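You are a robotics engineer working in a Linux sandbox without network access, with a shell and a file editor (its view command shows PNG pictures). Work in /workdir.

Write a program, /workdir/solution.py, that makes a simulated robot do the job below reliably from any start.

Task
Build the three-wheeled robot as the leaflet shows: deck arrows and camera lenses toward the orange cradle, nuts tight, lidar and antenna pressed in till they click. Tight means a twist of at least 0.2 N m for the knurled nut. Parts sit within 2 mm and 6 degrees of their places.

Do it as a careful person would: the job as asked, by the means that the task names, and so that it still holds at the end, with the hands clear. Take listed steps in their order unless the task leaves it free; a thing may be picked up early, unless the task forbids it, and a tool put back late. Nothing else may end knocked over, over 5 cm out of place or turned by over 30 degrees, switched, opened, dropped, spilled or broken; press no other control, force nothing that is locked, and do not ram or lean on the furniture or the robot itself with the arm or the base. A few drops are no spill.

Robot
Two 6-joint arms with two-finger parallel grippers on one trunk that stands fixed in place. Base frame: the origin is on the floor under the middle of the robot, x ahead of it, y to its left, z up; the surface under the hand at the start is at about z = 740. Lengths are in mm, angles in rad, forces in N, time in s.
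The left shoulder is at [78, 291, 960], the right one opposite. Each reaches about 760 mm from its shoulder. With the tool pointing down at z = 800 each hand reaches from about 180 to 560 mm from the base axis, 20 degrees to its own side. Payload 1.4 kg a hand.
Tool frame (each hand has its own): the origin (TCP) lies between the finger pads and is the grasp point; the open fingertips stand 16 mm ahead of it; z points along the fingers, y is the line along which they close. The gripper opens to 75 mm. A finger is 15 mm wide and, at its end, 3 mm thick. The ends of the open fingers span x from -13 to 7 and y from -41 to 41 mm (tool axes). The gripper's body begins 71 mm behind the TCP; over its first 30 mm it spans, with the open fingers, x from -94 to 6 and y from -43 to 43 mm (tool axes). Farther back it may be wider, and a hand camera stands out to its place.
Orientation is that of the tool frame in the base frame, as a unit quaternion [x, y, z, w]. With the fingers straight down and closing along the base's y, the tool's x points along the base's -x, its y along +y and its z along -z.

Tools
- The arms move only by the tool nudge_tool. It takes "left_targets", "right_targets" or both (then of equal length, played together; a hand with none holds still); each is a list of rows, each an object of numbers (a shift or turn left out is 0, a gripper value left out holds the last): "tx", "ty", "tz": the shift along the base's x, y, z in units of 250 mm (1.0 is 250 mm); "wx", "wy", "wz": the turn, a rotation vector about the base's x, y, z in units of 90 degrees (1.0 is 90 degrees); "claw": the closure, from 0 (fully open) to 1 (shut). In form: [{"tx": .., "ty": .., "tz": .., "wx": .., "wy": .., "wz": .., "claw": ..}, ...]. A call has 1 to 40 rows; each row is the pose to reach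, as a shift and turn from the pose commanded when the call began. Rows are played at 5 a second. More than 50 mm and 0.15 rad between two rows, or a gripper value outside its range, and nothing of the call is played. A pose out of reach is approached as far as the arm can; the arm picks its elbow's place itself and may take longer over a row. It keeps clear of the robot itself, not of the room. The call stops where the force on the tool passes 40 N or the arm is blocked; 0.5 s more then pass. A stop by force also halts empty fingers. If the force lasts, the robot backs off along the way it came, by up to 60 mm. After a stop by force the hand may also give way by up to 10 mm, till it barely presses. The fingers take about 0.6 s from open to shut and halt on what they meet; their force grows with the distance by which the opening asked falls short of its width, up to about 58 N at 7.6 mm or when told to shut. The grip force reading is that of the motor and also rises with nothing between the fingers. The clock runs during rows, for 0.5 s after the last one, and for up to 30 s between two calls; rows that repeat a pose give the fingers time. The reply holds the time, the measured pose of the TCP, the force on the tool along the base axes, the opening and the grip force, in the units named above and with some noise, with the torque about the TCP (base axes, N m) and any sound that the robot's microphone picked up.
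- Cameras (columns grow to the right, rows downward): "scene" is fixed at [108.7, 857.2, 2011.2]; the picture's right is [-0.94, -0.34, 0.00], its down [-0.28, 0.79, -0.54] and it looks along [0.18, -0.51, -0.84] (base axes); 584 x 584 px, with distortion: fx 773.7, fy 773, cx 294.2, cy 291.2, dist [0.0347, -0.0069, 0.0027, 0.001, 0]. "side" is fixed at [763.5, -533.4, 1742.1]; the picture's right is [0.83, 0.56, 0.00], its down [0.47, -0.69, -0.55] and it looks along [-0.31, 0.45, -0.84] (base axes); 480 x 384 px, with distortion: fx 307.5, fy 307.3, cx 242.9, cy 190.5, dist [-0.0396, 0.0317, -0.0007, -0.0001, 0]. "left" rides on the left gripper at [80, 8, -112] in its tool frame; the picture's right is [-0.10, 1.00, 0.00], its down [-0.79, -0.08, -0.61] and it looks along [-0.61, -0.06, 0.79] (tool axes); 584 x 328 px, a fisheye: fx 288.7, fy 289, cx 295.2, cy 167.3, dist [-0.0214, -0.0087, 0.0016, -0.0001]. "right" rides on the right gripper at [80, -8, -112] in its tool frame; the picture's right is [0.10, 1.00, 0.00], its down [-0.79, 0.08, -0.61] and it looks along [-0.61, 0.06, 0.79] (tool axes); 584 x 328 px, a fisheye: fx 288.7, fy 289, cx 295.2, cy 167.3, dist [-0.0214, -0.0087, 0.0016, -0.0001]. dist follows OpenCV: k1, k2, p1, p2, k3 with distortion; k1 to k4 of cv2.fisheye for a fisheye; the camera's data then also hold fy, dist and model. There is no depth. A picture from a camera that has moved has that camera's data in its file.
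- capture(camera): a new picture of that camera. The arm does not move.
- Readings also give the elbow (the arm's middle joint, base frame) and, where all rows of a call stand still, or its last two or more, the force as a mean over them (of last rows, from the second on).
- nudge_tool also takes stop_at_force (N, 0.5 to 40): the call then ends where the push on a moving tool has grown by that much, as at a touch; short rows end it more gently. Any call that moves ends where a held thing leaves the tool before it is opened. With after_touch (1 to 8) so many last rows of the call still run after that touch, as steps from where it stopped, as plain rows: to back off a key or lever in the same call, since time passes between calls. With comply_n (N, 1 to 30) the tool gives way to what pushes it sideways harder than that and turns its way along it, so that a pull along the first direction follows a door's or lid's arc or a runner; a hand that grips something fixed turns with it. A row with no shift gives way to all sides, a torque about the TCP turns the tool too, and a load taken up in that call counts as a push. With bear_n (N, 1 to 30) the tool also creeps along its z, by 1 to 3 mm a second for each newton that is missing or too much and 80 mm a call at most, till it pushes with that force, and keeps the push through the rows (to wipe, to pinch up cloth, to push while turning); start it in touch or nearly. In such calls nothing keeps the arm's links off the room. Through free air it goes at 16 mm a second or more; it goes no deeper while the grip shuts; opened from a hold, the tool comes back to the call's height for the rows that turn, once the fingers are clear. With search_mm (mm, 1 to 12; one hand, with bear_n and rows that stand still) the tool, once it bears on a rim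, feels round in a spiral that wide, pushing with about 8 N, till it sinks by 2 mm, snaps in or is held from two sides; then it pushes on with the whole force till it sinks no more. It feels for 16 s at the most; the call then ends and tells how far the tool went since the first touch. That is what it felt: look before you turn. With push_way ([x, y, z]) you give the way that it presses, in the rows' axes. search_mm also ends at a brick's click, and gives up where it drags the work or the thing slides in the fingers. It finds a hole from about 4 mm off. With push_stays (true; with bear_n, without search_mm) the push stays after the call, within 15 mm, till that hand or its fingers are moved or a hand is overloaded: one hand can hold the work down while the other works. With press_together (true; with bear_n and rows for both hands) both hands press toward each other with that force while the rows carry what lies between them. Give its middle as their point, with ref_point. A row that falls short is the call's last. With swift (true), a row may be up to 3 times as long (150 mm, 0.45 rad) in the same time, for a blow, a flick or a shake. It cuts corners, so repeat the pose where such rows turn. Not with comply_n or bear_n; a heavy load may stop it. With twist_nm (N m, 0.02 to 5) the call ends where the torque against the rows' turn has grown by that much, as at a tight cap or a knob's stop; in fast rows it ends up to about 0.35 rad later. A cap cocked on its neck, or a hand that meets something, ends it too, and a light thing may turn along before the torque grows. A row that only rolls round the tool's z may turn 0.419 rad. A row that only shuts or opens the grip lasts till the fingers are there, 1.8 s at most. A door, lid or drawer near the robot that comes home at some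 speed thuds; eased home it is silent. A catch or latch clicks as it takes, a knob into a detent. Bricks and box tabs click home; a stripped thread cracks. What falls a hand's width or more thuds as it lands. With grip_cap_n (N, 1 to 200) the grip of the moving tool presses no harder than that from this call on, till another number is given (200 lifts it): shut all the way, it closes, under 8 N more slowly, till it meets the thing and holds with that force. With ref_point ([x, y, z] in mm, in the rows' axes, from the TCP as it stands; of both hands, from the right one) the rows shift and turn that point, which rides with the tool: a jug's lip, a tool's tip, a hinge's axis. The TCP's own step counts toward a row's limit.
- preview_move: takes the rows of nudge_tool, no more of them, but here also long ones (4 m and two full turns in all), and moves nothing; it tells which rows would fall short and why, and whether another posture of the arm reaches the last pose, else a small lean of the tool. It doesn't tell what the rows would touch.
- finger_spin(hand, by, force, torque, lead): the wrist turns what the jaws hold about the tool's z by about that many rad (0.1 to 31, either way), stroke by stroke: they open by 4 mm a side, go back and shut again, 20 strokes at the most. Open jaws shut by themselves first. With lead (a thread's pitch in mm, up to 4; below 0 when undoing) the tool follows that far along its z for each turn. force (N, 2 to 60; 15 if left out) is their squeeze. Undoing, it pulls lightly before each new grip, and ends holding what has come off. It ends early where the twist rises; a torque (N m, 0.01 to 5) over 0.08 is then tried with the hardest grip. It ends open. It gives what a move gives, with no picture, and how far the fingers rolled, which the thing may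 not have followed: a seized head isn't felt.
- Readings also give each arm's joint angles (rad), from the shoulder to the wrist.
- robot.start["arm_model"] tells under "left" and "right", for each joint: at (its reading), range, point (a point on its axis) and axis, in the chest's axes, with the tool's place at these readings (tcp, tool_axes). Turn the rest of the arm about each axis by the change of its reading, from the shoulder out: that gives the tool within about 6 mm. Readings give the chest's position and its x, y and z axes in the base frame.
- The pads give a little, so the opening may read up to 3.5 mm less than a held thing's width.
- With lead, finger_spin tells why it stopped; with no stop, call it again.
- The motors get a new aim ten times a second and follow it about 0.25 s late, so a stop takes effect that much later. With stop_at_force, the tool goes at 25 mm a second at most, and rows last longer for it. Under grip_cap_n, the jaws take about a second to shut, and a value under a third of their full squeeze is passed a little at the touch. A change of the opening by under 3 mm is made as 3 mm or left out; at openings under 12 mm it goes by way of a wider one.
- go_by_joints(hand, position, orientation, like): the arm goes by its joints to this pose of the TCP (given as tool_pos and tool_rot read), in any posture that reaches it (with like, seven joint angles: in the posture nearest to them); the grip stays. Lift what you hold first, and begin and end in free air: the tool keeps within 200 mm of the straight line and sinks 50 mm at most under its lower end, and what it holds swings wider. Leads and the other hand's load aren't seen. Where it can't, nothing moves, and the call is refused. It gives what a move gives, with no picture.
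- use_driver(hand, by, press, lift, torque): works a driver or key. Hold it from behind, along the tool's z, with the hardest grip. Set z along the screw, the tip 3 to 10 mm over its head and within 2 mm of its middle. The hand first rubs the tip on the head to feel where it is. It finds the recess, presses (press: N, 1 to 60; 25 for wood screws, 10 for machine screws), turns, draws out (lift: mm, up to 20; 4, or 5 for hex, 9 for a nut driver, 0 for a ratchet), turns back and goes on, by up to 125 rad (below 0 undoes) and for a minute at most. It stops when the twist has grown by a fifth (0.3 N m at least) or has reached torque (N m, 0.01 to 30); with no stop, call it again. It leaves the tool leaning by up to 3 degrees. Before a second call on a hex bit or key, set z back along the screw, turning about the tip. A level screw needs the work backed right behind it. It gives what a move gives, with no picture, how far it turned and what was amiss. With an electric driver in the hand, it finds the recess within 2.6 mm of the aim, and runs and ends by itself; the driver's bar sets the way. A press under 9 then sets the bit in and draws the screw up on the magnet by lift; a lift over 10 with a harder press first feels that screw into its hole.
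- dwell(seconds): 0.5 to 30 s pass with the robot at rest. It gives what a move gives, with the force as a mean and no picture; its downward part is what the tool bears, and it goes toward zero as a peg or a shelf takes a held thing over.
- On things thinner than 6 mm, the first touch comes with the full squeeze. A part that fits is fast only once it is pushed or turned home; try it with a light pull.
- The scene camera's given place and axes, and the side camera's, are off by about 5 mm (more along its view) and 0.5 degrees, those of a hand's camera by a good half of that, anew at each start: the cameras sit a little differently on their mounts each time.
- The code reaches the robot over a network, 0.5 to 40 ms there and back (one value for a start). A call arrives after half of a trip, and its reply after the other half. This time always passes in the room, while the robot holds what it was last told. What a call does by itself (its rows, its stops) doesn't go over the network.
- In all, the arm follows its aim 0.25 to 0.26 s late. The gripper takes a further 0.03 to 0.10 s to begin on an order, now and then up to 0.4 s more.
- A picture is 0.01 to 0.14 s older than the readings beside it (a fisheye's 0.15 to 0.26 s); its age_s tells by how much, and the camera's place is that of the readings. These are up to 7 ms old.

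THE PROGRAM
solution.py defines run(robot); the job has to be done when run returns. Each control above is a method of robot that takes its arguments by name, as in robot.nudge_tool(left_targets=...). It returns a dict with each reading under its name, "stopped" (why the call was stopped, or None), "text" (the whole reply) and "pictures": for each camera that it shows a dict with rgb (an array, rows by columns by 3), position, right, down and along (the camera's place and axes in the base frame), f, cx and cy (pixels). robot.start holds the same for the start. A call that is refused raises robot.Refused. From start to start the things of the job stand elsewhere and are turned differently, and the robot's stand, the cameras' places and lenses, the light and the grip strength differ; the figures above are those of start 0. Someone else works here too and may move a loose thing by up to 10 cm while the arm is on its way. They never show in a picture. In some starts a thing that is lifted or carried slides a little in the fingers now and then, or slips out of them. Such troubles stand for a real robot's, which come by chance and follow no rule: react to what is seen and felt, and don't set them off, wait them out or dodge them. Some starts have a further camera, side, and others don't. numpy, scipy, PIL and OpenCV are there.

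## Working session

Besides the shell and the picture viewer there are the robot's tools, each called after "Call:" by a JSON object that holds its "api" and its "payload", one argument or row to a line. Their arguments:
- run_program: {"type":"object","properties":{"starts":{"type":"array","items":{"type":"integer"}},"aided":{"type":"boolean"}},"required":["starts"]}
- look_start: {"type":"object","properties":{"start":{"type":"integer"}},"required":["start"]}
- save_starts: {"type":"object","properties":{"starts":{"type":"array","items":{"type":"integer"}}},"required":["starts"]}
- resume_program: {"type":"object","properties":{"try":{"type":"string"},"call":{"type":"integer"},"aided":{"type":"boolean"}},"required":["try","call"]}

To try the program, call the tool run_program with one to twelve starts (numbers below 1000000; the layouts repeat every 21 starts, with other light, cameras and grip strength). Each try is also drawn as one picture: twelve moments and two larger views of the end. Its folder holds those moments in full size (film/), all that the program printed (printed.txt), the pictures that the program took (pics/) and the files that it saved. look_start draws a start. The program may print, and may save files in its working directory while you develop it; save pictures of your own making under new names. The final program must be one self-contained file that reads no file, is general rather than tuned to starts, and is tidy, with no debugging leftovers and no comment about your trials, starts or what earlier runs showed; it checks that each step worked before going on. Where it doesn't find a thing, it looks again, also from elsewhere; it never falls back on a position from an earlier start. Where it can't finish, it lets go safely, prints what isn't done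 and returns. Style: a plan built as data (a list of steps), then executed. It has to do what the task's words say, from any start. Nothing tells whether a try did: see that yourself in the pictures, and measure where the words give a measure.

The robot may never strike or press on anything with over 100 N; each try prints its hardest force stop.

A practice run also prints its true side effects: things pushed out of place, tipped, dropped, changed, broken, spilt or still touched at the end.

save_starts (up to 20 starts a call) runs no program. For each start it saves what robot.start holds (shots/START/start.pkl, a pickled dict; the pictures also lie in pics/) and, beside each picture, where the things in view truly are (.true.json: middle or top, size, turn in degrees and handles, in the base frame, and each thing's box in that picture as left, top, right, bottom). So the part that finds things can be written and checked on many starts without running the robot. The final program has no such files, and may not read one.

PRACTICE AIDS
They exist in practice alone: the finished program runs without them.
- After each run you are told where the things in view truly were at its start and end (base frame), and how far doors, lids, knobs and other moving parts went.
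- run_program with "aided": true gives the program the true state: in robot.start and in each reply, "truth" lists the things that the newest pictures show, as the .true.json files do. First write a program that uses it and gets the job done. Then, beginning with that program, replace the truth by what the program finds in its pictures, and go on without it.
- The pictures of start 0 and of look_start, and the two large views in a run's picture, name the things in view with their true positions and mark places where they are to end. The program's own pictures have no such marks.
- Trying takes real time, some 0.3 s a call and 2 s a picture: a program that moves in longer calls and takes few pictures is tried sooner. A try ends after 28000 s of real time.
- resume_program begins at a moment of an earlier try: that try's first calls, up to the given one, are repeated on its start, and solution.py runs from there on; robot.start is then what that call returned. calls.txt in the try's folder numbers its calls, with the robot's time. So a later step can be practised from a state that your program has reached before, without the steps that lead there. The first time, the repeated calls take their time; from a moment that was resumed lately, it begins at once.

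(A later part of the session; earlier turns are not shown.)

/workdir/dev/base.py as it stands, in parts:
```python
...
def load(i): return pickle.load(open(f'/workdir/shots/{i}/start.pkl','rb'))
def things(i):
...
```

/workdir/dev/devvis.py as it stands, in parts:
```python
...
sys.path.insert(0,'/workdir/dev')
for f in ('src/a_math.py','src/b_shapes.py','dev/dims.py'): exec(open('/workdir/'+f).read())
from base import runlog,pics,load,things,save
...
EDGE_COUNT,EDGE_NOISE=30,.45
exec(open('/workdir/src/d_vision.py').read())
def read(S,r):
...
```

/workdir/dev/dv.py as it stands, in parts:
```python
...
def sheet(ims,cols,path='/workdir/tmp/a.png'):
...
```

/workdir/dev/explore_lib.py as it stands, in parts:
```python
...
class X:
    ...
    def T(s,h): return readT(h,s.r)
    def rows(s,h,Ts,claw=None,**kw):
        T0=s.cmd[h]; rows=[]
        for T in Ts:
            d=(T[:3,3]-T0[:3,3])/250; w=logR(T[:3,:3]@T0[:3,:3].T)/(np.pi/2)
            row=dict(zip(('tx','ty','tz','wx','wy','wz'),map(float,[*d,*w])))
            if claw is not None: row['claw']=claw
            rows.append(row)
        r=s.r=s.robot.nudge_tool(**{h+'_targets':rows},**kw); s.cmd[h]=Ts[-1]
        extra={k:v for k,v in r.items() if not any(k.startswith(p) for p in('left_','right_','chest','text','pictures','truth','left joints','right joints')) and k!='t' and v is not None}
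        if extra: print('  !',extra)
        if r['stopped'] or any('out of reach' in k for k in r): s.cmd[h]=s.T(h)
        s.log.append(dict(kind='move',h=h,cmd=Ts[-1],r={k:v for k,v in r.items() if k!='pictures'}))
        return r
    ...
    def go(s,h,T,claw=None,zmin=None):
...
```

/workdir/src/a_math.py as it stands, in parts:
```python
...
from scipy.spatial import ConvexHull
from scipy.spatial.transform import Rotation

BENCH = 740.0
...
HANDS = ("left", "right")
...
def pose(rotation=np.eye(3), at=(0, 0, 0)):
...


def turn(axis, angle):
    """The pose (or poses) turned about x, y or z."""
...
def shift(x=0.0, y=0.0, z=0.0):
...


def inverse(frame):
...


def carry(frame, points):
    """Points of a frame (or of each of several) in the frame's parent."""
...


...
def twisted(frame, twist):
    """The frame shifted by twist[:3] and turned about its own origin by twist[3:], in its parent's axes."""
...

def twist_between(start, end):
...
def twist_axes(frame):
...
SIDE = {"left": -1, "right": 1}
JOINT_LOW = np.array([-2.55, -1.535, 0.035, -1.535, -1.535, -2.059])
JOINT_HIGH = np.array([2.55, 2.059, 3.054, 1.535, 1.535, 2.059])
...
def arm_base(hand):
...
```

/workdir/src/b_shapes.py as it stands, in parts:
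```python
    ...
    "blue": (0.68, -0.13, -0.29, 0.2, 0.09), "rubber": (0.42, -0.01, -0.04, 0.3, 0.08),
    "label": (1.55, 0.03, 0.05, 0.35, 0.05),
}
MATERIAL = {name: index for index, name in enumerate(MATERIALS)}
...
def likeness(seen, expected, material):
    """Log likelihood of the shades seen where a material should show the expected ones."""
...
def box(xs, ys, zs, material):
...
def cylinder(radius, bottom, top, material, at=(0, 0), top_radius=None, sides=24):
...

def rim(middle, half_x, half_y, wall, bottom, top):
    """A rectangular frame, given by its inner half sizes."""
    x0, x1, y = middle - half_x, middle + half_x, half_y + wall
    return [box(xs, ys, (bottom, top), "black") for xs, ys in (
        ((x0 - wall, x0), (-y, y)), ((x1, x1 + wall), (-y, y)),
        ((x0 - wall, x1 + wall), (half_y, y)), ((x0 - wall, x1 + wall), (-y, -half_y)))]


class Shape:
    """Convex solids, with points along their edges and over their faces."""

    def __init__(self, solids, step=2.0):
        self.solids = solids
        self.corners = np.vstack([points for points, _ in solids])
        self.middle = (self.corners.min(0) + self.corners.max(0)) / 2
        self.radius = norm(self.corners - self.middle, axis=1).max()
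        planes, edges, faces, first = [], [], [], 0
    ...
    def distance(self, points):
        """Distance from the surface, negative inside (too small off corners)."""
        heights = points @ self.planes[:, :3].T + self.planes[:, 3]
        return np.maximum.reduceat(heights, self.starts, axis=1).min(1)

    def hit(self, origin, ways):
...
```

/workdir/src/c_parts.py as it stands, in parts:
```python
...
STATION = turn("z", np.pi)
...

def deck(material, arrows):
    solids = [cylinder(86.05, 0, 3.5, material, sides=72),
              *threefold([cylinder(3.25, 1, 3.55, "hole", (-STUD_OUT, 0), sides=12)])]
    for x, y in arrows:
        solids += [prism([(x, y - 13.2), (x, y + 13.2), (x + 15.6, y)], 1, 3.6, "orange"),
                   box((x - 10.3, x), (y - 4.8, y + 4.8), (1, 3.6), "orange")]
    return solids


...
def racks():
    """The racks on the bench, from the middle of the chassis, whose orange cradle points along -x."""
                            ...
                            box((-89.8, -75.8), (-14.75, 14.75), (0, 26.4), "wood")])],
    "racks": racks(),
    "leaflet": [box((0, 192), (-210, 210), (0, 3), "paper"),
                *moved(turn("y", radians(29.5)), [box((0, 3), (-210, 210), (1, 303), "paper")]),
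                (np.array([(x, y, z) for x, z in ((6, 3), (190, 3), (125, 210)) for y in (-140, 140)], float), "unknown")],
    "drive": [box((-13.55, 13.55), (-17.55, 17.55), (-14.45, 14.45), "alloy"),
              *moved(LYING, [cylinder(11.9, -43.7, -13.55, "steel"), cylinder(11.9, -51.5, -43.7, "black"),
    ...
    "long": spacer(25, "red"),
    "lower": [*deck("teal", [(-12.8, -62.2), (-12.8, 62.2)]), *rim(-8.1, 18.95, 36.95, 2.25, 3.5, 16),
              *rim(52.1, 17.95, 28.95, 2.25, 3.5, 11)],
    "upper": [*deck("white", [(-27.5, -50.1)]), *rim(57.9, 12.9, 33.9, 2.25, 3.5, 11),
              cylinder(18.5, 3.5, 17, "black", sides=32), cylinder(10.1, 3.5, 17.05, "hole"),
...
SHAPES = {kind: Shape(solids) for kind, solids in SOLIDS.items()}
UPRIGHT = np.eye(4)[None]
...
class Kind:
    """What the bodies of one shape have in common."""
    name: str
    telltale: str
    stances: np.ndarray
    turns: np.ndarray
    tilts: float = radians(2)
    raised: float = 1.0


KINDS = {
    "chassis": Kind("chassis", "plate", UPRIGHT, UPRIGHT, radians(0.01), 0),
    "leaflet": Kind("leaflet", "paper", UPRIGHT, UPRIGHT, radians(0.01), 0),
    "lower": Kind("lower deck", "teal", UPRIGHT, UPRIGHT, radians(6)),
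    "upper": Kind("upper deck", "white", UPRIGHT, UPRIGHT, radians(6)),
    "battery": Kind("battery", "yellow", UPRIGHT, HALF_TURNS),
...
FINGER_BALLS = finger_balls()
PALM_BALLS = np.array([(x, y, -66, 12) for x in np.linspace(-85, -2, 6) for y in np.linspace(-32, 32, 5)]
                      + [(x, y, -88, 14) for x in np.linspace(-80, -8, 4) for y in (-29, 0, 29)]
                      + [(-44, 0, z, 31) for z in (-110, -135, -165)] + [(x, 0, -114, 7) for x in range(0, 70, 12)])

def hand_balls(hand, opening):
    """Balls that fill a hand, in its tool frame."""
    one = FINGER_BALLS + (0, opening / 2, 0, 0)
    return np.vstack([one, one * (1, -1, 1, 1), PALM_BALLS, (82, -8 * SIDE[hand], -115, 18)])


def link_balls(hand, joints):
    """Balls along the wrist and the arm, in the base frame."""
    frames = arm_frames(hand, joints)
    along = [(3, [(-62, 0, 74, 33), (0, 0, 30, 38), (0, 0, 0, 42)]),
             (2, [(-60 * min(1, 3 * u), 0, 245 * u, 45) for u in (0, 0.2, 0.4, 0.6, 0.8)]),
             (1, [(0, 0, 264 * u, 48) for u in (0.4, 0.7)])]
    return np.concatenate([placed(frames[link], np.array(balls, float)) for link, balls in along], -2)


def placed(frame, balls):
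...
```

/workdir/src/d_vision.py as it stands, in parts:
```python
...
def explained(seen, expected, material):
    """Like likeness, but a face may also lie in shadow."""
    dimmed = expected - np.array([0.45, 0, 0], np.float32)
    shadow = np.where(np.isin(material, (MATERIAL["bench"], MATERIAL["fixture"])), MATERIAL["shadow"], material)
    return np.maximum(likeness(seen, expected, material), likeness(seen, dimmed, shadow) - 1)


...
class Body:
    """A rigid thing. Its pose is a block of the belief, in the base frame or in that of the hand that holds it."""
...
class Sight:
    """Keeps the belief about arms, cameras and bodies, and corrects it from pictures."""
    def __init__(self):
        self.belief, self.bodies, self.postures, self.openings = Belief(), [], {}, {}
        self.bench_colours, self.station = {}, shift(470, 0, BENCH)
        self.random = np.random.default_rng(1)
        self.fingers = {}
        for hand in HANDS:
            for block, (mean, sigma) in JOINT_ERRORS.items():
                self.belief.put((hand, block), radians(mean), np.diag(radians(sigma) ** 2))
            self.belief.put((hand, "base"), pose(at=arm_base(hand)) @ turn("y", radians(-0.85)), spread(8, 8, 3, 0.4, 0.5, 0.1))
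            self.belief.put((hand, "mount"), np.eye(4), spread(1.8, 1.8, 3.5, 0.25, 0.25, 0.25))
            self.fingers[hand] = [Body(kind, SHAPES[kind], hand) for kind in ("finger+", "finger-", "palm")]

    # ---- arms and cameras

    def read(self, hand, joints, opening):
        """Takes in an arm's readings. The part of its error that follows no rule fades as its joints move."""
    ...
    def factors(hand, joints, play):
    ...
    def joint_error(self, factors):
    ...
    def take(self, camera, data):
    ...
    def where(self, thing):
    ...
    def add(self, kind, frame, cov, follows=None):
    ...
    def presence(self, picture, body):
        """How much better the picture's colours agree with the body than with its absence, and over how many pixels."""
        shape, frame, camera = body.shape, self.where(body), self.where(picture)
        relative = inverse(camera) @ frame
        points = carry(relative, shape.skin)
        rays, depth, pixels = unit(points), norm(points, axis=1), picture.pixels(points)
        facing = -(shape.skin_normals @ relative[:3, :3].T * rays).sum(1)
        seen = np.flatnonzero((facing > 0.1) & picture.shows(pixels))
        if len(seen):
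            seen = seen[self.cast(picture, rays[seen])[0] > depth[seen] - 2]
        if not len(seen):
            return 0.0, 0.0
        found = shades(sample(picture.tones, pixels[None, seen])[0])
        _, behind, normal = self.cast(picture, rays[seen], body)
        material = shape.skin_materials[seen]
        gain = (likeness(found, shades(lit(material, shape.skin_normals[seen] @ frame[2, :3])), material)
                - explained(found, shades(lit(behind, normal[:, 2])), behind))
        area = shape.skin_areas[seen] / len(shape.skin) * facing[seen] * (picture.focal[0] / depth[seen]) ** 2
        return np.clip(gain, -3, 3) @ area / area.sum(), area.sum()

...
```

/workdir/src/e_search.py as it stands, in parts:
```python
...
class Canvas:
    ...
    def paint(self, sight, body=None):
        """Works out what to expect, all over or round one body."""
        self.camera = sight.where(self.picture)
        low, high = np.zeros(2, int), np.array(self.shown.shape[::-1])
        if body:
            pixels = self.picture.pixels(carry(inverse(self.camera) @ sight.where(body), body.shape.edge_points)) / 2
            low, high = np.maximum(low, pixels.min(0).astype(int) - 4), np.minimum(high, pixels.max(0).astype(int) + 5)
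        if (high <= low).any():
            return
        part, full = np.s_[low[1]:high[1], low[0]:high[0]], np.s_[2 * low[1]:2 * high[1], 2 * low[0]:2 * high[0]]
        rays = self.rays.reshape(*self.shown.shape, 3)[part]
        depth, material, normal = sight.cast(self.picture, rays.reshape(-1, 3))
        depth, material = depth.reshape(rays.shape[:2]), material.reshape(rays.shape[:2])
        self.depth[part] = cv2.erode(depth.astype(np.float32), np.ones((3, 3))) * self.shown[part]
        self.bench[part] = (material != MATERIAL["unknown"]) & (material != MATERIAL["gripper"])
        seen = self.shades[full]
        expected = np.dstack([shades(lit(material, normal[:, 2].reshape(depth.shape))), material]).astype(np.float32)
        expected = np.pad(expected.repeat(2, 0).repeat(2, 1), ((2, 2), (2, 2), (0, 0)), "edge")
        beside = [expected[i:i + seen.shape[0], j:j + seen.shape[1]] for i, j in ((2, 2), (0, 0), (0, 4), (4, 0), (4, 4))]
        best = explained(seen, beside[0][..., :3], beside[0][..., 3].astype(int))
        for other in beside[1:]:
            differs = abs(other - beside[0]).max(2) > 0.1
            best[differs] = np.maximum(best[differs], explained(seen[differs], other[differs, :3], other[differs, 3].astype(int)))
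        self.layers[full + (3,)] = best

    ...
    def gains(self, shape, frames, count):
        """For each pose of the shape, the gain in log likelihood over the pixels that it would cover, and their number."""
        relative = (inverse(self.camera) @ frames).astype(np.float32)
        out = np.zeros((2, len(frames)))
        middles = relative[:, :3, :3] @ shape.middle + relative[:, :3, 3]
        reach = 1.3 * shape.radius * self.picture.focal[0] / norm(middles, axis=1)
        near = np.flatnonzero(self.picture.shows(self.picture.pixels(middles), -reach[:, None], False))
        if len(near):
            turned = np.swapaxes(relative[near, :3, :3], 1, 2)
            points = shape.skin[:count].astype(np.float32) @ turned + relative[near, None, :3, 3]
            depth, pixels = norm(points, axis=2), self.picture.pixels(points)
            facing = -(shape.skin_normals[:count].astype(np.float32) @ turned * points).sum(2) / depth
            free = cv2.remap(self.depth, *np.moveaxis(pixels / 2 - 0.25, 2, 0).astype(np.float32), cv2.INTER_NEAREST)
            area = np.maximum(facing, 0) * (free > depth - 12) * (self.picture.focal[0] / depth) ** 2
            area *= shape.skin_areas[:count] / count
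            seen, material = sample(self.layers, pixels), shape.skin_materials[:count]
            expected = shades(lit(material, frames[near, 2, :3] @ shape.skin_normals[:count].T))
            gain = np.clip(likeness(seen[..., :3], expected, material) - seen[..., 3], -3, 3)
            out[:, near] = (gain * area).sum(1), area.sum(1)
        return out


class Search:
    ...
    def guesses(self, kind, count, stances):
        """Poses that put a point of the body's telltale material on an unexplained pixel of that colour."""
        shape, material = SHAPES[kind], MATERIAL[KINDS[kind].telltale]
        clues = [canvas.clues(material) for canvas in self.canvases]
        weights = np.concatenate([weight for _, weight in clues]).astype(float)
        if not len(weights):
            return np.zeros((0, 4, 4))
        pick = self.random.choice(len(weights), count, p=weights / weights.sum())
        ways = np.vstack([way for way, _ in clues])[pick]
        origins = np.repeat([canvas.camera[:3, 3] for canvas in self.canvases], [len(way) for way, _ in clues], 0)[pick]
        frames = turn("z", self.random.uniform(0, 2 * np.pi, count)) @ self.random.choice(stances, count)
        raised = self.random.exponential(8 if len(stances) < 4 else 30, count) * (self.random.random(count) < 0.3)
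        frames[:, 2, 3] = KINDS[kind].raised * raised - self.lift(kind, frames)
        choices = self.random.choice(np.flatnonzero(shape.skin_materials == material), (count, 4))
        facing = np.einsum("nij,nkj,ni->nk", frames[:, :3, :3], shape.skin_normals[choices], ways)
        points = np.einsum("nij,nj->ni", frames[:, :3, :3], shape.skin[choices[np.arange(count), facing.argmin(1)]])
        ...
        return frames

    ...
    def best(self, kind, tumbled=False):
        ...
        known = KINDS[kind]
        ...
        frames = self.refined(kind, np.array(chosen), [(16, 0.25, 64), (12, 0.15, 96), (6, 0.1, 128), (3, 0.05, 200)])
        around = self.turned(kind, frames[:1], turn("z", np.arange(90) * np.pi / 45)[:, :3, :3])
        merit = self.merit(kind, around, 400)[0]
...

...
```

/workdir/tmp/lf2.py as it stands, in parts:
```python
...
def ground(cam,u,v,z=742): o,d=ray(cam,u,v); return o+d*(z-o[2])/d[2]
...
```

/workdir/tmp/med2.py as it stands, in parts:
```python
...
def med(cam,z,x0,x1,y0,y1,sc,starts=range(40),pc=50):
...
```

```bash
cd /workdir && python - <<'E'
s=open('src/d_vision.py').read()
s=s.replace('''    """Like likeness, but a face may also lie in shadow."""''','''    """Like likeness, but a face may also lie in shadow, or something unknown may cover it."""''')
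s=s.replace('''    return np.maximum(likeness(seen, expected, material), likeness(seen, dimmed, shadow) - 1)
''','''    anything = 2.6 - 8 * (abs(seen[..., 1]) + abs(seen[..., 2])).clip(0, 0.3)
    return np.maximum(np.maximum(likeness(seen, expected, material), likeness(seen, dimmed, shadow) - 1), anything)
''')
s=s.replace("np.clip(gain, -3, 3)","np.clip(gain, -4, 6)")
open('src/d_vision.py','w').write(s)
s=open('src/e_search.py').read()
s=s.replace("- seen[..., 3], -3, 3)","- seen[..., 3], -4, 6)")
s=s.replace('''(material != MATERIAL["unknown"]) & (material != MATERIAL["gripper"])''','''~np.isin(material, [MATERIAL[name] for name in ("unknown", "gripper", "paper")])''')
open('src/e_search.py','w').write(s)
E
python tmp/f1.py 0; python tmp/f1.py 22
```

```text
scene [789.58  63.58 740.  ] -33.54724486043302 4254.365932939342 0.6484008282591416 (425, -20) 0.2808499336242676
left [422.99  -3.82 740.03] -174.02454700225226 20807.18586517933 1.8480968742594865 (425, -20) 0.5335884094238281
right [441.84 -20.82 740.01] 178.2103111457231 4533.277558628741 0.7580490427093091 (425, -20) 0.7090578079223633
1.4893290996551514
leaflet [670.47  62.58 740.63] [[3.3, 0.0, 2.9], [26893.6, 0.0, 1395.6]]  1.8
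lower [485.77 223.47 748.77] [[3.0, 2.8, 1.4], [5976.4, 6275.8, 1224.0]] [   4.77    2.47   -2.73    0.93   -2.45 -167.31] 2.2
upper [ 523.73 -273.71  751.9 ] [[5.0, 4.1, -0.1], [300.1, 2539.5, 651.5]] [-0.27 -0.71 -0.1  -0.52  6.79  0.42] 2.5
battery [495.43 383.01 737.68] [[2.2, 3.0, 5.1], [1409.1, 1487.7, 57.1]] [   0.43    1.01   -2.32    1.66    0.24 -179.78] 2.8
computer [643.69 328.35 733.02] [[5.5, 0.0, 4.0], [522.4, 0.0, 126.7]] [   1.69   -1.65   -6.98    0.24   -2.3  -179.82] 3.0
drive [250.33 296.83 768.68] [[0.5, 1.3, 0.0], [1148.9, 841.9, 0.0]] [ -0.14  -0.18  -2.52   3.17 -18.52  -0.01] 3.3
drive [355.64 489.15 760.14] [[1.2, 0.8, 0.0], [1228.1, 1349.9, 0.0]] [-0.94  0.27 -2.01 -0.45  0.28  0.06] 3.6
drive [273.91 477.29 762.66] [[1.4, 1.3, 0.0], [1196.9, 1058.4, 0.0]] [-1.27  0.45  0.51  3.34  0.81  1.54] 3.8
lidar [175.68 338.23 740.16] [[2.7, 0.0, 0.0], [677.5, 0.0, 0.0]]  4.1
antenna [ 614.   -452.58  746.7 ] [[1.5, 1.5, 0.0], [126.9, 77.7, 0.0]]  4.4
long [292.82 -42.33 765.2 ] [[2.7, 3.4, 2.7], [142.3, 299.2, 178.5]] [ -0.18  -0.33   0.2   -0.96   1.2  132.25] 4.6
long [ 237.98 -257.52  772.66] [[0.0, 2.8, 3.0], [0.0, 192.6, 305.3]] [  -0.02    0.48    1.66   -0.5    -0.2  -108.76] 4.8
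long [ 346.81 -334.13  766.94] [[1.9, 2.8, 2.8], [29.1, 151.8, 294.2]] [ 0.81 -1.13  1.94 -0.49 -0.29 66.74] 5.1
nut [ 437.94 -501.64  741.09] [[4.0, 3.9, 4.8], [102.4, 74.8, 296.0]] [ -57.06    2.36    1.59    0.24   -2.2  -119.68] 5.3
nut [ 333.13 -530.83  740.78] [[4.3, 0.0, 4.1], [102.1, 0.0, 370.0]] [ 2.13 -3.83  1.28 -2.06 -0.79 50.62] 5.5
nut [ 498.75 -508.08  740.27] [[4.2, 3.8, 5.0], [101.7, 70.1, 107.6]] [   3.75   -4.08    0.77    2.77   -2.54 -139.19] 5.8
stereo [160.38 362.11 741.14] [[0.7, 0.0, 0.0], [602.5, 0.0, 0.0]] [-172.62  762.11    1.14    1.78   -0.74 -159.31] 6.0
short [ 391.07 -494.27  754.91] [[1.5, 0.7, 1.6], [72.9, 64.9, 198.9]] [  2.07  -3.27  -0.09  -1.36   1.64 167.51] 6.3
short [302.05 -84.18 755.45] [[-0.3, 0.7, 1.3], [43.3, 178.9, 133.3]] [ 0.05 -0.18  0.45  0.91 -0.44 13.78] 6.7
short [ 379.03 -236.63  754.93] [[0.0, 0.6, 1.0], [0.0, 126.8, 169.0]] [ 1.03 -0.63 -0.07  0.89 -2.62 60.75] 7.0
scene [ 565.99 -191.59  740.02] 108.09216039041515 6665.8896601749875 1.3726850772697456 (525.0, 30.0) 0.2607998847961426
left [503.01  52.6  740.01] 71.61281626656196 21066.02156604855 3.137294589655095 (525.0, 30.0) 0.42407655715942383
right [460.14  75.48 740.01] 174.35311802952543 2932.162107085 0.7613078026478524 (525.0, 30.0) 0.6003372669219971
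1.4246633052825928
leaflet [765.45 -71.33 740.6 ] [[3.3, 0.0, 2.2], [14645.9, 0.0, 1275.3]]  1.9
lower [623.71 247.32 748.45] [[3.2, 0.0, 1.0], [1785.2, 0.0, 552.2]] [  -0.29    4.32   -3.05   -7.6     5.33 -128.79] 2.2
upper [ 571.33 -205.18  751.71] [[4.6, 0.6, 3.1], [3318.8, 800.2, 1488.1]] [ 1.33 -0.18 -0.29  0.36 -0.14  0.13] 2.7
battery [592.19 485.89 741.13] [[2.7, 3.1, 0.0], [320.1, 601.5, 0.0]] [  -1.81    0.89    1.13    1.88    0.2  -179.81] 2.9
computer [722.75 413.12 740.95] [[4.4, 0.0, 2.9], [173.7, 0.0, 21.7]] [  -1.25    2.12    0.95   -0.57   -0.32 -178.29] 3.1
drive [351.25  73.16 762.68] [[1.3, 1.5, 2.4], [520.7, 2317.5, 117.6]] [-0.64 -1.34  0.54  0.72  1.03  0.3 ] 3.4
drive [326.76 261.35 767.14] [[1.5, 1.4, 0.0], [45.1, 1986.3, 0.0]] [-2.72 -2.33  4.95  3.93  2.06  2.49] 3.6
drive none
lidar [ 762.7  -403.58  742.02] [[0.7, 0.0, 0.0], [335.3, 0.0, 0.0]]  4.1
antenna [ 448.98 -143.56  739.95] [[-0.5, 2.3, 0.1], [67.5, 249.2, 195.7]]  4.4
long [ 380.68 -208.66  764.22] [[1.7, 3.2, 3.5], [76.6, 239.2, 251.7]] [  0.68  -0.66  -0.78  -0.04  -0.63 107.66] 4.7
long [384.12 -61.05 765.22] [[1.8, 2.4, 3.1], [71.0, 306.8, 163.5]] [  0.12  -0.05   0.22  -0.47  -0.2  128.76] 4.9
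long [ 448.07 -479.23  763.73] [[0.0, 2.9, 3.2], [0.0, 130.1, 277.5]] [  3.07  -2.23  -1.27   0.66  -1.63 -85.9 ] 5.1
nut [338.32 -83.45 739.89] [[4.6, 4.2, 4.2], [96.1, 334.0, 150.8]] [ 0.32 -1.45  0.39 -0.08 -0.2  95.36] 5.4
nut [ 432.28 -308.24  739.15] [[4.8, 4.5, 3.5], [57.6, 152.0, 228.4]] [  2.28  -1.24  -0.35  -2.07  -1.87 146.18] 5.6
nut [ 534.45 -459.57  738.9 ] [[4.9, 4.4, 4.5], [112.9, 89.0, 91.4]] [ 104.45 -152.57   -0.6     0.41   -1.15 -158.33] 5.9
stereo [ 423.7  -403.43  741.01] [[1.1, -0.2, 1.3], [22.4, 530.4, 562.2]] [-0.3  -1.43  1.01  0.67 -0.82  3.58] 6.2
short [ 379.97 -290.8   754.09] [[0.0, 1.0, 2.2], [0.0, 134.0, 179.6]] [   0.97   -0.8    -0.91    1.13   -0.83 -110.82] 6.4
short [ 451.48 -528.46  753.88] [[0.8, 1.6, 2.5], [45.2, 71.7, 178.6]] [  2.48  -2.46  -1.12  -6.05  -1.37 146.27] 6.8
short [451.   175.95 755.7 ] [[-4.0, 2.8, 0.0], [50.6, 184.9, 0.0]] [  3.   319.95   0.7   -5.9   -3.32 -49.15] 7.0
```

```bash
cd /workdir && cat >> tmp/lf2.py <<'E'
for u,v in((541,712),(721,155),(776,797),(820,436),(668,640)): print(ground('scene',u,v,893))
for u,v in((1101-876,188),(1186-876,133),(1215-876,180)): print(ground('side',u,v,893))
E
python tmp/lf2.py | tail -8; python -c "
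import pickle;s=pickle.load(open('/workdir/shots/0/start.pkl','rb'));print([k for k in s]); print(s['text'][:1500])"
```

```text
[160.93 441.43 893.  ]
[ 159.74 -391.44  893.  ]
[-72.51 445.51 893.  ]
[-43.85  21.45 893.  ]
[ 60.41 324.4  893.  ]
[-13.61 -22.55 893.  ]
[ 34.16 273.25 893.  ]
[213.27 166.38 893.  ]
['stopped', 'text', 't', 'left_tool_pos', 'left_tool_rot', 'left_force', 'left_ft_torque', 'left_gripper_width', 'left_gripper_force', 'left_joint angles', 'left_elbow', 'right_tool_pos', 'right_tool_rot', 'right_force', 'right_ft_torque', 'right_gripper_width', 'right_gripper_force', 'right_joint angles', 'right_elbow', 'chest position', 'chest axes', 'pictures', 'arm_model']
t: 0.0
left_tool_pos: [298.2, 151.8, 979.3]
left_tool_rot: [0.006, 1.0, 0.002, 0.003]
left_force: [-0.4, 0.9, -0.5]
left_ft_torque: [0.0, 0.0, 0.01]
left_gripper_width: 75.1
left_gripper_force: 0.1
left_joint angles: [0.487, 0.175, 0.0, 1.637, 1.326, 1.576, 0.475]
left_elbow: [118.2, 269.1, 1220.0]
right_tool_pos: [274.1, -448.9, 977.5]
right_tool_rot: [0.008, 1.0, 0.0, -0.007]
right_force: [-1.0, 0.4, 0.5]
right_ft_torque: [-0.01, 0.0, -0.01]
right_gripper_width: 75.1
right_gripper_force: 0.1
right_joint angles: [-0.522, 0.11, 0.0, 1.721, 1.323, 1.578, -0.506]
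right_elbow: [103.3, -323.8, 1222.0]
chest position: [-0.1, 0.1, 960.0]
chest axes: [[1.0, -0.0002, 0.0], [0.0002, 1.0, 0.0], [0.0, 0.0, 1.0]]
```

```bash
cd /workdir && cat > tmp/med3.py <<'E'
exec(open('/workdir/tmp/med2.py').read().split("if __na"+"me__")[0])
centre=lambda st:(0,0)
sheet([np.vstack([med(c,z,-150,250,-500,500,.62,range(21)) for c in('scene','side')]) for z in(60,90,120,150)],2)
E
python tmp/med3.py 2>/dev/null; echo ok
```

```text
ok
```

View /workdir/tmp/a.png

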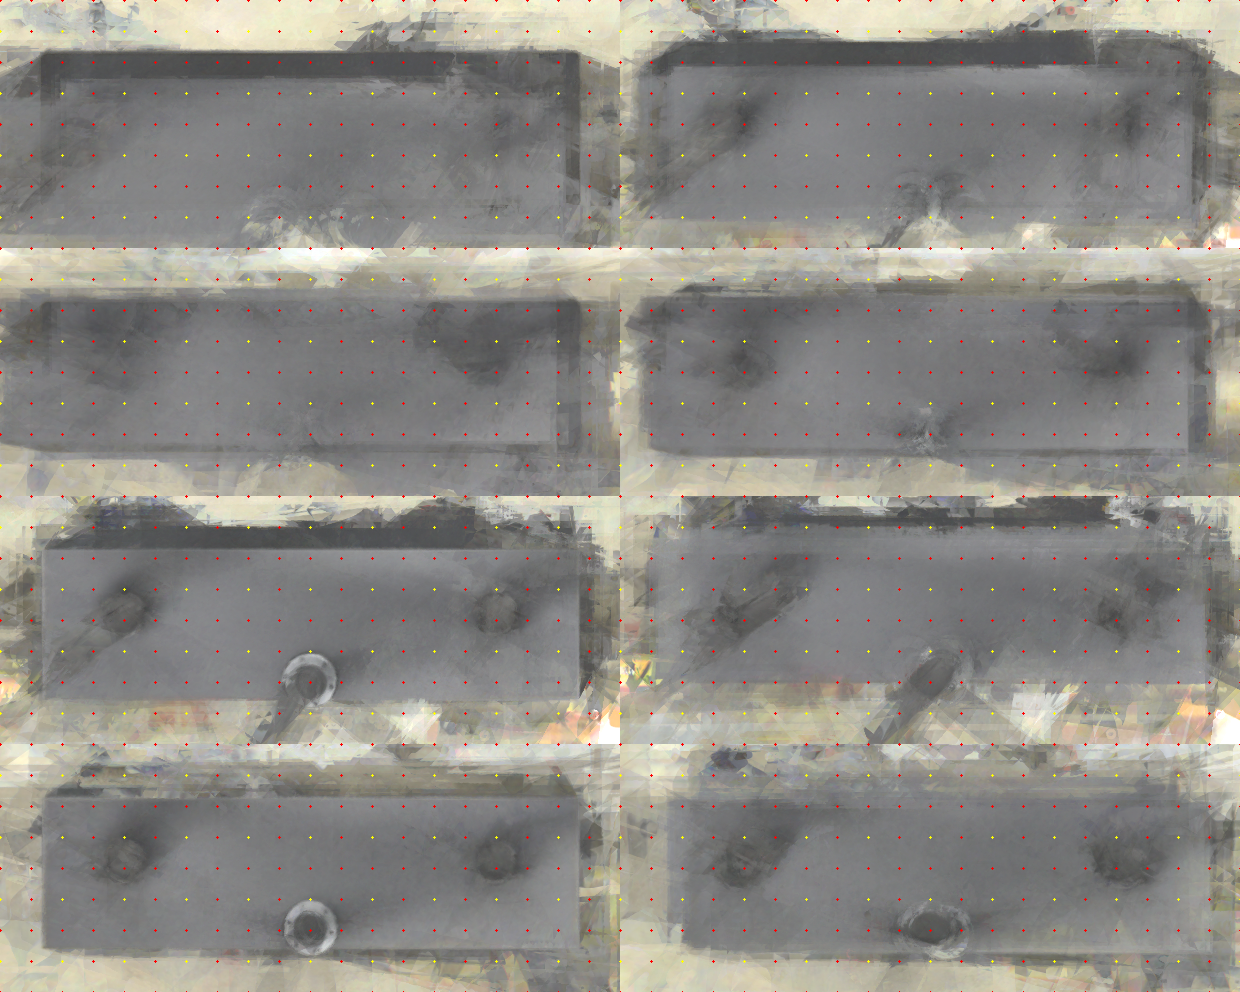

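```bash
cd /workdir && python - <<'E'
s=open('src/c_parts.py').read()
s=s.replace('''    "racks": racks(),
''','''    "racks": racks(),
    "trunk": [box((-80, 167), (-433, 433), (798, 861), "unknown"), box((-80, 110), (-300, 300), (0, 798), "unknown"),
              cylinder(32, 861, 1900, "unknown", (-48, 0), sides=8),
              *(cylinder(52, 861, 1010, "unknown", arm_base(hand)[:2], sides=8) for hand in HANDS)],
''')
s=s.replace('''def rim(''','''def rim(''')
s=s.replace('''*rim(-8.1, 18.95, 36.95, 2.25, 3.5, 16),
              *rim(52.1, 17.95, 28.95, 2.25, 3.5, 11)],''','''*rim(-8.1, 18.95, 36.95, 16, "rim"),
              *rim(52.1, 17.95, 28.95, 11, "rim")],''')
s=s.replace('''*rim(57.9, 12.9, 33.9, 2.25, 3.5, 11),''','''*rim(57.9, 12.9, 33.9, 11, "black"),''')
s=s.replace('''def deck(material, arrows):''','''def rim(middle, half_x, half_y, top, material):
    """A rectangular frame on a deck, given by its inner half sizes."""
    wall = 2.25
    x0, x1, y = middle - half_x, middle + half_x, half_y + wall
    return [box(xs, ys, (3.5, top), material) for xs, ys in (
        ((x0 - wall, x0), (-y, y)), ((x1, x1 + wall), (-y, y)),
        ((x0 - wall, x1 + wall), (half_y, y)), ((x0 - wall, x1 + wall), (-y, -half_y)))]


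def deck(material, arrows):''')
s=s.replace('''    raised: float = 1.0
''','''    raised: float = 1.0
    swing: float = np.pi
''')
s=s.replace('''Kind("chassis", "plate", UPRIGHT, UPRIGHT, radians(0.01), 0)''','''Kind("chassis", "plate", STATION[None], UPRIGHT, radians(0.01), 0, 0.6)''')
s=s.replace('''Kind("leaflet", "paper", UPRIGHT, UPRIGHT, radians(0.01), 0)''','''Kind("leaflet", "paper", UPRIGHT, UPRIGHT, radians(0.01), 0, 0.6)''')
a=s.index('def hand_balls'); b=s.index('def link_balls')
s=s[:a]+'''def hand_balls(hand, opening):
    """Balls that fill a hand, in its tool frame. They swell away from the tips, where the hand's place is less sure."""
    one = FINGER_BALLS + (0, opening / 2, 0, 0)
    balls = np.vstack([one, one * (1, -1, 1, 1), PALM_BALLS, (82, -8 * SIDE[hand], -115, 16)])
    balls[:, 3] += 0.025 * np.maximum(np.hypot(balls[:, 0], balls[:, 2]) - 30, 0)
    return balls


'''+s[b:]
open('src/c_parts.py','w').write(s)
s=open('src/b_shapes.py').read()
a=s.index('def rim('); b=s.index('class Shape')
s=s[:a]+s[b:]
s=s.replace('''    "label": (1.55, 0.03, 0.05, 0.35, 0.05),
''','''    "label": (1.55, 0.03, 0.05, 0.35, 0.05), "rim": (0.44, -0.07, -0.04, 0.45, 0.08),
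''')
s=s.replace('''        heights = points @ self.planes[:, :3].T + self.planes[:, 3]
        return np.maximum.reduceat(heights, self.starts, axis=1).min(1)
''','''        planes, points = self.planes.astype(np.float32), points.astype(np.float32).T
        return np.min([(part[:, :3] @ points + part[:, 3:]).max(0) for part in np.split(planes, self.starts[1:])], 0)
''')
open('src/b_shapes.py','w').write(s)
s=open('src/e_search.py').read()
s=s.replace('''turn("z", self.random.uniform(0, 2 * np.pi, count))''','''turn("z", KINDS[kind].swing * self.random.uniform(-1, 1, count))''')
s=s.replace('''turn("z", np.arange(90) * np.pi / 45)''','''turn("z", np.linspace(-1, 1, 90) * known.swing)''')
open('src/e_search.py','w').write(s)
s=open('src/d_vision.py').read()
s=s.replace('''            self.fingers[hand] = [Body(kind, SHAPES[kind], hand) for kind in ("finger+", "finger-", "palm")]
''','''            self.fingers[hand] = [Body(kind, SHAPES[kind], hand) for kind in ("finger+", "finger-", "palm")]
        self.add("trunk", np.eye(4), np.zeros((6, 6)))
''')
open('src/d_vision.py','w').write(s)
E
cat > src/f_arm.py <<'E'
# ---------------------------------------------------------------- moving the arms

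OPEN = 75.0
STIFFNESS = np.array([80.0, 80, 80, 10, 10, 10])
DRAG = radians([0.28, 1.5, 0.83, 0.85, 0.8, 0.82])
SCATTER = radians([0.06, 0.15, 0.12, 0.15, 0.12, 0.12])
JOINT_SETS = [list(chosen) for count in range(1, 7) for chosen in itertools.combinations(range(6), count)]


class Trouble(Exception):
    """Something did not go as meant; the step may be tried again."""


class Arm:
    """Drives one arm by its joints. Friction makes each joint trail its aim, so the aim leads by what was learnt of that."""

    def __init__(self, rig, hand):
        self.rig, self.sight, self.hand = rig, rig.sight, hand
        self.aim, self.bias, self.drag = self.reading, radians([0, -0.15, -0.12, 0, 0, 0]), DRAG.copy()

    @property
    def reading(self):
        return self.sight.postures[self.hand].joints

    @property
    def joints(self):
        return self.sight.joints(self.hand)

    @property
    def tool(self):
        return self.sight.tool(self.hand)

    @property
    def opening(self):
        return self.sight.openings[self.hand]

    @property
    def load(self):
        return next((body for body in self.sight.bodies if body.hand == self.hand), None)

    def joints_for(self, tools):
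        return joints_for(self.hand, inverse(self.sight.stand(self.hand)) @ tools)

    def tool_at(self, joints):
        return self.sight.stand(self.hand) @ tool_at(self.hand, joints)

    def jacobian(self, point):
        stand = self.sight.stand(self.hand)
        return twist_axes(stand) @ jacobian(self.hand, self.joints, carry(inverse(stand), point))

    def strain(self, joints):
        """A cost for postures near the joints' limits or at full stretch; infinite beyond."""
        read = joints - self.sight.belief.values[self.hand, "zero"]
        room = np.minimum(read - JOINT_LOW, JOINT_HIGH - read)
        room[..., 2] = np.minimum(room[..., 2], read[..., 2] - 0.42)
        cost = (np.maximum(0.3 - room, 0) ** 2).sum(-1) * 15
        return np.where((room > 0.07).all(-1), cost, np.inf)

    def balls(self, joints, opening=None, loaded=True):
        """The balls of hand, load and arm at these postures."""
        local = hand_balls(self.hand, self.opening if opening is None else opening)
        if loaded and self.load:
            skin = carry(self.sight.belief.values[self.load], self.load.shape.skin[:int(20 + 2 * self.load.shape.radius)])
            local = np.vstack([local, np.c_[skin, np.full(len(skin), 3)]])
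        links = link_balls(self.hand, joints)
        links[..., :3] = carry(self.sight.stand(self.hand), links[..., :3])
        return np.concatenate([placed(self.tool_at(joints), local), links], -2)

    def send(self, aims, pace=44, opening=None, **options):
        """Plays these aims, with as many rows between them as the pace (mm a row) asks for."""
        rows, last = [], self.aim
        for aim in aims:
            twist = twist_between(tool_at(self.hand, last), tool_at(self.hand, aim))
            count = int(max(norm(twist[:3]) / pace, norm(twist[3:]) / min(0.13, pace / 150))) + 1
            rows += list(np.linspace(last, aim, count + 1)[1:])
            last = aim
        for first in range(0, len(rows), 40):
            start, targets = tool_at(self.hand, self.aim), []
            for self.aim in rows[first:first + 40]:
                twist = twist_between(start, tool_at(self.hand, self.aim)) / np.repeat([250, np.pi / 2], 3)
                targets.append(dict(zip(("tx", "ty", "tz", "wx", "wy", "wz"), twist.tolist())))
                if opening is not None:
                    targets[-1]["claw"] = float(np.clip(1 - opening / OPEN, 0, 1))
            reply = self.rig.take_in(self.rig.robot.nudge_tool(**{self.hand + "_targets": targets}, **options))
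            short = [key for key in reply if "out of reach" in key]
            if reply["stopped"] or short:
                self.aim = self.reading
                raise Trouble(f"the {self.hand} arm was stopped: {reply['stopped'] or short[0]}")

    def lead(self, path, push=np.zeros(6)):
        """Aims that take the true joints along the path, and the way that each joint goes last."""
        play = self.sight.postures[self.hand].factors[self.hand, "play"]
        last, lag, ways, aims = self.joints, self.aim - self.reading, np.zeros(6), []
        for goal in path:
            moving = abs(goal - last) > 2e-4
            ways, play = (np.where(moving, np.sign(goal - last), old) for old in (ways, play))
            wanted = np.where(moving, self.bias + ways * self.drag + push, lag)
            if not aims and (abs(wanted - lag) > 0.5 * self.drag).any():
                aims.append(self.reading + 0.85 * wanted + 0.15 * lag)
            aims.append(goal - self.sight.joint_error(self.sight.factors(self.hand, goal, play)) + wanted)
            last, lag = goal, wanted
        return aims, ways

    def follow(self, path, pace=44, touching=False, **options):
        """Moves the true joints along the path; in free air this also teaches how much they trail."""
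        aims, ways = self.lead(path)
        self.send(aims, pace, **options)
        if not touching:
            surprise = (self.aim - self.reading - self.bias - ways * self.drag) * abs(ways)
            self.bias += 0.5 * np.clip(surprise, -0.03, 0.03)
            self.drag = np.clip(self.drag + 0.15 * ways * surprise, 0.6 * DRAG, 1.6 * DRAG)

    def line(self, goal, step=12):
        """Joint angles along the straight way to this pose of the tool."""
        start = self.tool
        twist = twist_between(start, goal)
        count = int(max(norm(twist[:3]) / step, norm(twist[3:]) / 0.1)) + 1
        path = self.joints_for(np.array([twisted(start, twist * (k + 1) / count) for k in range(count)]))
        if not np.isfinite(path).all():
            raise Trouble(f"the {self.hand} arm does not reach that far")
        return path

    def settle(self, goal, weights, tries=8):
        """Brings the tool so near the goal that the weighted twist is under 1, moving as few joints as will do."""
        for _ in range(tries):
            miss = weights @ twist_between(self.tool, goal)
            if norm(miss) < 1:
                return True
            slopes = weights @ self.jacobian(self.tool[:3, 3])
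            choices = []
            for chosen in JOINT_SETS:
                step, part = np.zeros(6), slopes[:, chosen]
                step[chosen] = np.linalg.solve(part.T @ part + 30 * np.eye(len(chosen)), part.T @ miss)
                choices.append((norm(miss - slopes @ step) ** 2 + norm(part * SCATTER[chosen]) ** 2, step))
            self.follow([self.joints + min(choices, key=lambda choice: choice[0])[1]], pace=10)
        return norm(weights @ twist_between(self.tool, goal)) < 1

    def relax(self):
        """Puts each aim in the middle of its joint's dead band, so that the hand stays put when it lets go."""
        self.send([self.reading + self.bias], pace=15)

    def grip(self, opening, **options):
        self.send([self.aim], opening=opening, **options)


class Rig:
    """The robot: its readings, its cameras and its two arms."""

    def __init__(self, robot):
        self.robot, self.sight, self.sounds = robot, Sight(), []
        self.take_in(robot.start)
        self.arms = {hand: Arm(self, hand) for hand in HANDS}
        self.fixed_cameras = [camera for camera in ("scene", "side") if camera in robot.start["pictures"]]

    def take_in(self, reply):
        """Reads the joints, made finer by the tool's pose, which is rounded less."""
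        for hand in HANDS:
            read, side = reply[hand + "_joint angles"], SIDE[hand]
            joints = np.array([side * read[0], read[1], read[3], read[4], side * (read[5] - np.pi / 2), side * read[6]])
            tool = pose(Rotation.from_quat(reply[hand + "_tool_rot"]).as_matrix(), reply[hand + "_tool_pos"])
            weights = 1 / np.repeat([0.14, 0.001], 3)
            slopes = jacobian(hand, joints, tool[:3, 3]) * weights[:, None]
            miss = twist_between(tool_at(hand, joints), tool) * weights
            joints += np.linalg.solve(slopes.T @ slopes + np.eye(6) / 0.0004 ** 2, slopes.T @ miss)
            self.sight.read(hand, joints, reply[hand + "_gripper_width"])
        self.reply = reply
        return reply

    def capture(self, camera):
        return self.sight.take(camera, self.robot.capture(camera=camera)["pictures"][camera])

    def other(self, arm):
        return next(other for other in self.arms.values() if other is not arm)


E
cat > src/g_space.py <<'E'
# ---------------------------------------------------------------- room to move

FAR = 45.0
PARKED = {hand: np.array([-0.45 * SIDE[hand], -0.15, 1.75, 1.2, 0, 0]) for hand in HANDS}


class Space:
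    """What one arm must keep clear of: the bench, the bodies that it does not hold, and further balls."""

    def __init__(self, arm, skip=(), balls=np.zeros((0, 4))):
        self.arm, self.balls, self.things = arm, balls, []
        for body in arm.sight.bodies:
            if body.hand != arm.hand and body not in skip:
                frame = arm.sight.where(body)
                corners = carry(frame, body.shape.corners)
                self.things.append((body.shape, inverse(frame), corners.min(0) - FAR, corners.max(0) + FAR))

    @classmethod
    def beside(cls, arm, postures=None, skip=()):
        """The space that the other arm leaves, where it is and where it is going to be."""
        other = arm.rig.other(arm)
        balls = other.balls(np.array([other.joints, *([] if postures is None else postures)]), loaded=False)
        coarse = np.concatenate([balls[:, :-10:9] + (0, 0, 0, 12), balls[:, -11:] + (0, 0, 0, 8)], 1)
        return cls(arm, skip, coarse.reshape(-1, 4))

    def gaps(self, balls):
        """How far each ball is from everything, up to FAR."""
        flat = balls.reshape(-1, 4).astype(np.float32)
        middles, radii = flat[:, :3], flat[:, 3]
        gaps = np.minimum(middles[:, 2] - radii - BENCH, FAR)
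        lows, highs = (middles - radii[:, None]).T.copy(), (middles + radii[:, None]).T.copy()
        lowest, highest = lows.min(1), highs.max(1)

        def within(low, high):
            if (lowest > high).any() or (highest < low).any():
                return []
            return np.flatnonzero(((highs > low[:, None]) & (lows < high[:, None])).all(0))

        for shape, back, low, high in self.things:
            near = within(low, high)
            if len(near):
                gaps[near] = np.minimum(gaps[near], shape.distance(carry(back, middles[near])) - radii[near])
        if len(self.balls):
            reach = self.balls[:, 3:] + FAR
            near = within((self.balls[:, :3] - reach).min(0), (self.balls[:, :3] + reach).max(0))
            if len(near):
                apart = (cdist(middles[near], self.balls[:, :3]) - self.balls[:, 3]).min(1)
                gaps[near] = np.minimum(gaps[near], apart - radii[near])
        return gaps.reshape(balls.shape[:-1])

    def clearance(self, postures, opening=None):
        return self.gaps(self.arm.balls(postures, opening)).min(-1)

    def route(self, goal, wanted=22):
        """Joint angles from here to the goal, straight or by way of higher postures."""
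        arm, random = self.arm, self.arm.sight.random
        start = arm.joints
        ends = self.clearance(np.array([start, goal]))

        def raised(joints, height):
            higher = arm.joints_for(shift(z=height) @ arm.tool_at(joints))
            return higher if np.isfinite(arm.strain(higher)) else joints - (0, height / 450, 0, 0, 0, 0)

        def drawn_in(joints, share):
            return joints + share * (np.r_[joints[0], PARKED[arm.hand][1:4], joints[4:]] - joints)

        ways = [[], *([raised(start, a), raised(goal, b)] for a, b in
                      ((50, 50), (100, 50), (50, 100), (100, 100), (160, 100), (100, 160), (160, 160), (220, 220)))]
        ways += [[raised(start, height), drawn_in(start, share), drawn_in(goal, share), raised(goal, height)]
                 for share in (0.6, 1) for height in (50, 120)]
        ways += [[raised(start, random.uniform(0, 120)), drawn_in((start + goal) / 2, random.random()) + random.normal(0, 0.3, 6),
                  raised(goal, random.uniform(0, 120))] for _ in range(25)]
        best, best_lack = None, np.inf
        for way in ways:
            if way and not np.isfinite(arm.strain(np.array(way))[1:-1]).all():
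                continue
            corners = np.array([start, *way, goal])
            counts = (abs(np.diff(corners, axis=0)) @ (550, 550, 400, 250, 170, 110) / 25).astype(int) + 1
            path = np.vstack([np.linspace(a, b, n + 1)[1:] for a, b, n in zip(corners, corners[1:], counts)])
            places = arm.tool_at(np.vstack([start, path]))[:, :3, 3]
            run = np.cumsum(norm(np.diff(places, axis=0), axis=1))
            needed = np.minimum(wanted, np.minimum(ends[0] + 0.25 * run, ends[1] + 0.25 * (run[-1] - run)) - 2)
            lack = (needed - self.clearance(path)).max()
            if lack < best_lack:
                best, best_lack = corners[1:], lack
            if lack <= 0:
                break
        if best_lack > 0.45 * wanted:
            raise Trouble(f"the {arm.hand} arm finds no way")
        return best

    def viewpoint(self, target, near, far, slope, unlike=(), wanted=24):
        """A posture whose camera sees the target from about this slope, and from another side than these directions."""
        arm, count = self.arm, 4000
        low, high = np.array([(-25, -25, -45, -100, 15, -16), (25, 62, 45, 100, 28, 16)])
        heading, tilt, side, roll, up, across = radians(arm.sight.random.uniform(low, high, (count, 6))).T
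        heading += np.arctan2(*(target - arm_base(arm.hand))[1::-1])
        tools = turn("z", heading) @ turn("y", np.pi - tilt) @ turn("x", side) @ turn("z", roll)
        ways = (tools @ turn("y", -up) @ turn("x", across))[:, :3, 2]
        distance = arm.sight.random.uniform(near, far, count)
        tools[:, :3, 3] = target - ways * distance[:, None] - tools[:, :3, :3] @ (80, -8 * SIDE[arm.hand], -112)
        postures = arm.joints_for(tools)
        cost = (arm.strain(postures) + distance / 120 + 0.2 * norm(postures - arm.joints, axis=1)
                + ((np.arcsin(-ways[:, 2]) - radians(slope)) / 0.35) ** 2)
        for other in unlike:
            cost += 3 * (ways @ other) ** 2
        order = np.argsort(cost)[:min(np.isfinite(cost).sum(), 900)]
        for chunk in np.array_split(order, len(order) // 60 + 1):
            if len(chunk):
                lines = target - ways[chunk, None] * np.linspace(45, distance[chunk], 14).T[..., None]
                free = self.gaps(np.concatenate([lines, np.full(lines.shape[:2] + (1,), 6)], -1)).min(1) > 0
                free &= self.clearance(postures[chunk]) > wanted
                if free.any():
                    return postures[chunk[free.argmax()]], ways[chunk[free.argmax()]]
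        raise Trouble(f"the {arm.hand} hand finds no place to look from")


E
sed -i 's/^from scipy.spatial.transform/from scipy.spatial.distance import cdist\nfrom scipy.spatial.transform/' src/a_math.py
python - <<'E'
exec(open('/workdir/dev/dv.py').read())
for h in HANDS: print(tool_at(h,PARKED[h]))
E
```

```text
[[  -0.85   -0.43    0.3   299.73]
 [  -0.41    0.9     0.15  415.8 ]
 [  -0.33    0.     -0.94 1032.7 ]
 [   0.      0.      0.      1.  ]]
[[  -0.85    0.43    0.3   299.73]
 [   0.41    0.9    -0.15 -415.8 ]
 [  -0.33    0.     -0.94 1032.7 ]
 [   0.      0.      0.      1.  ]]
```

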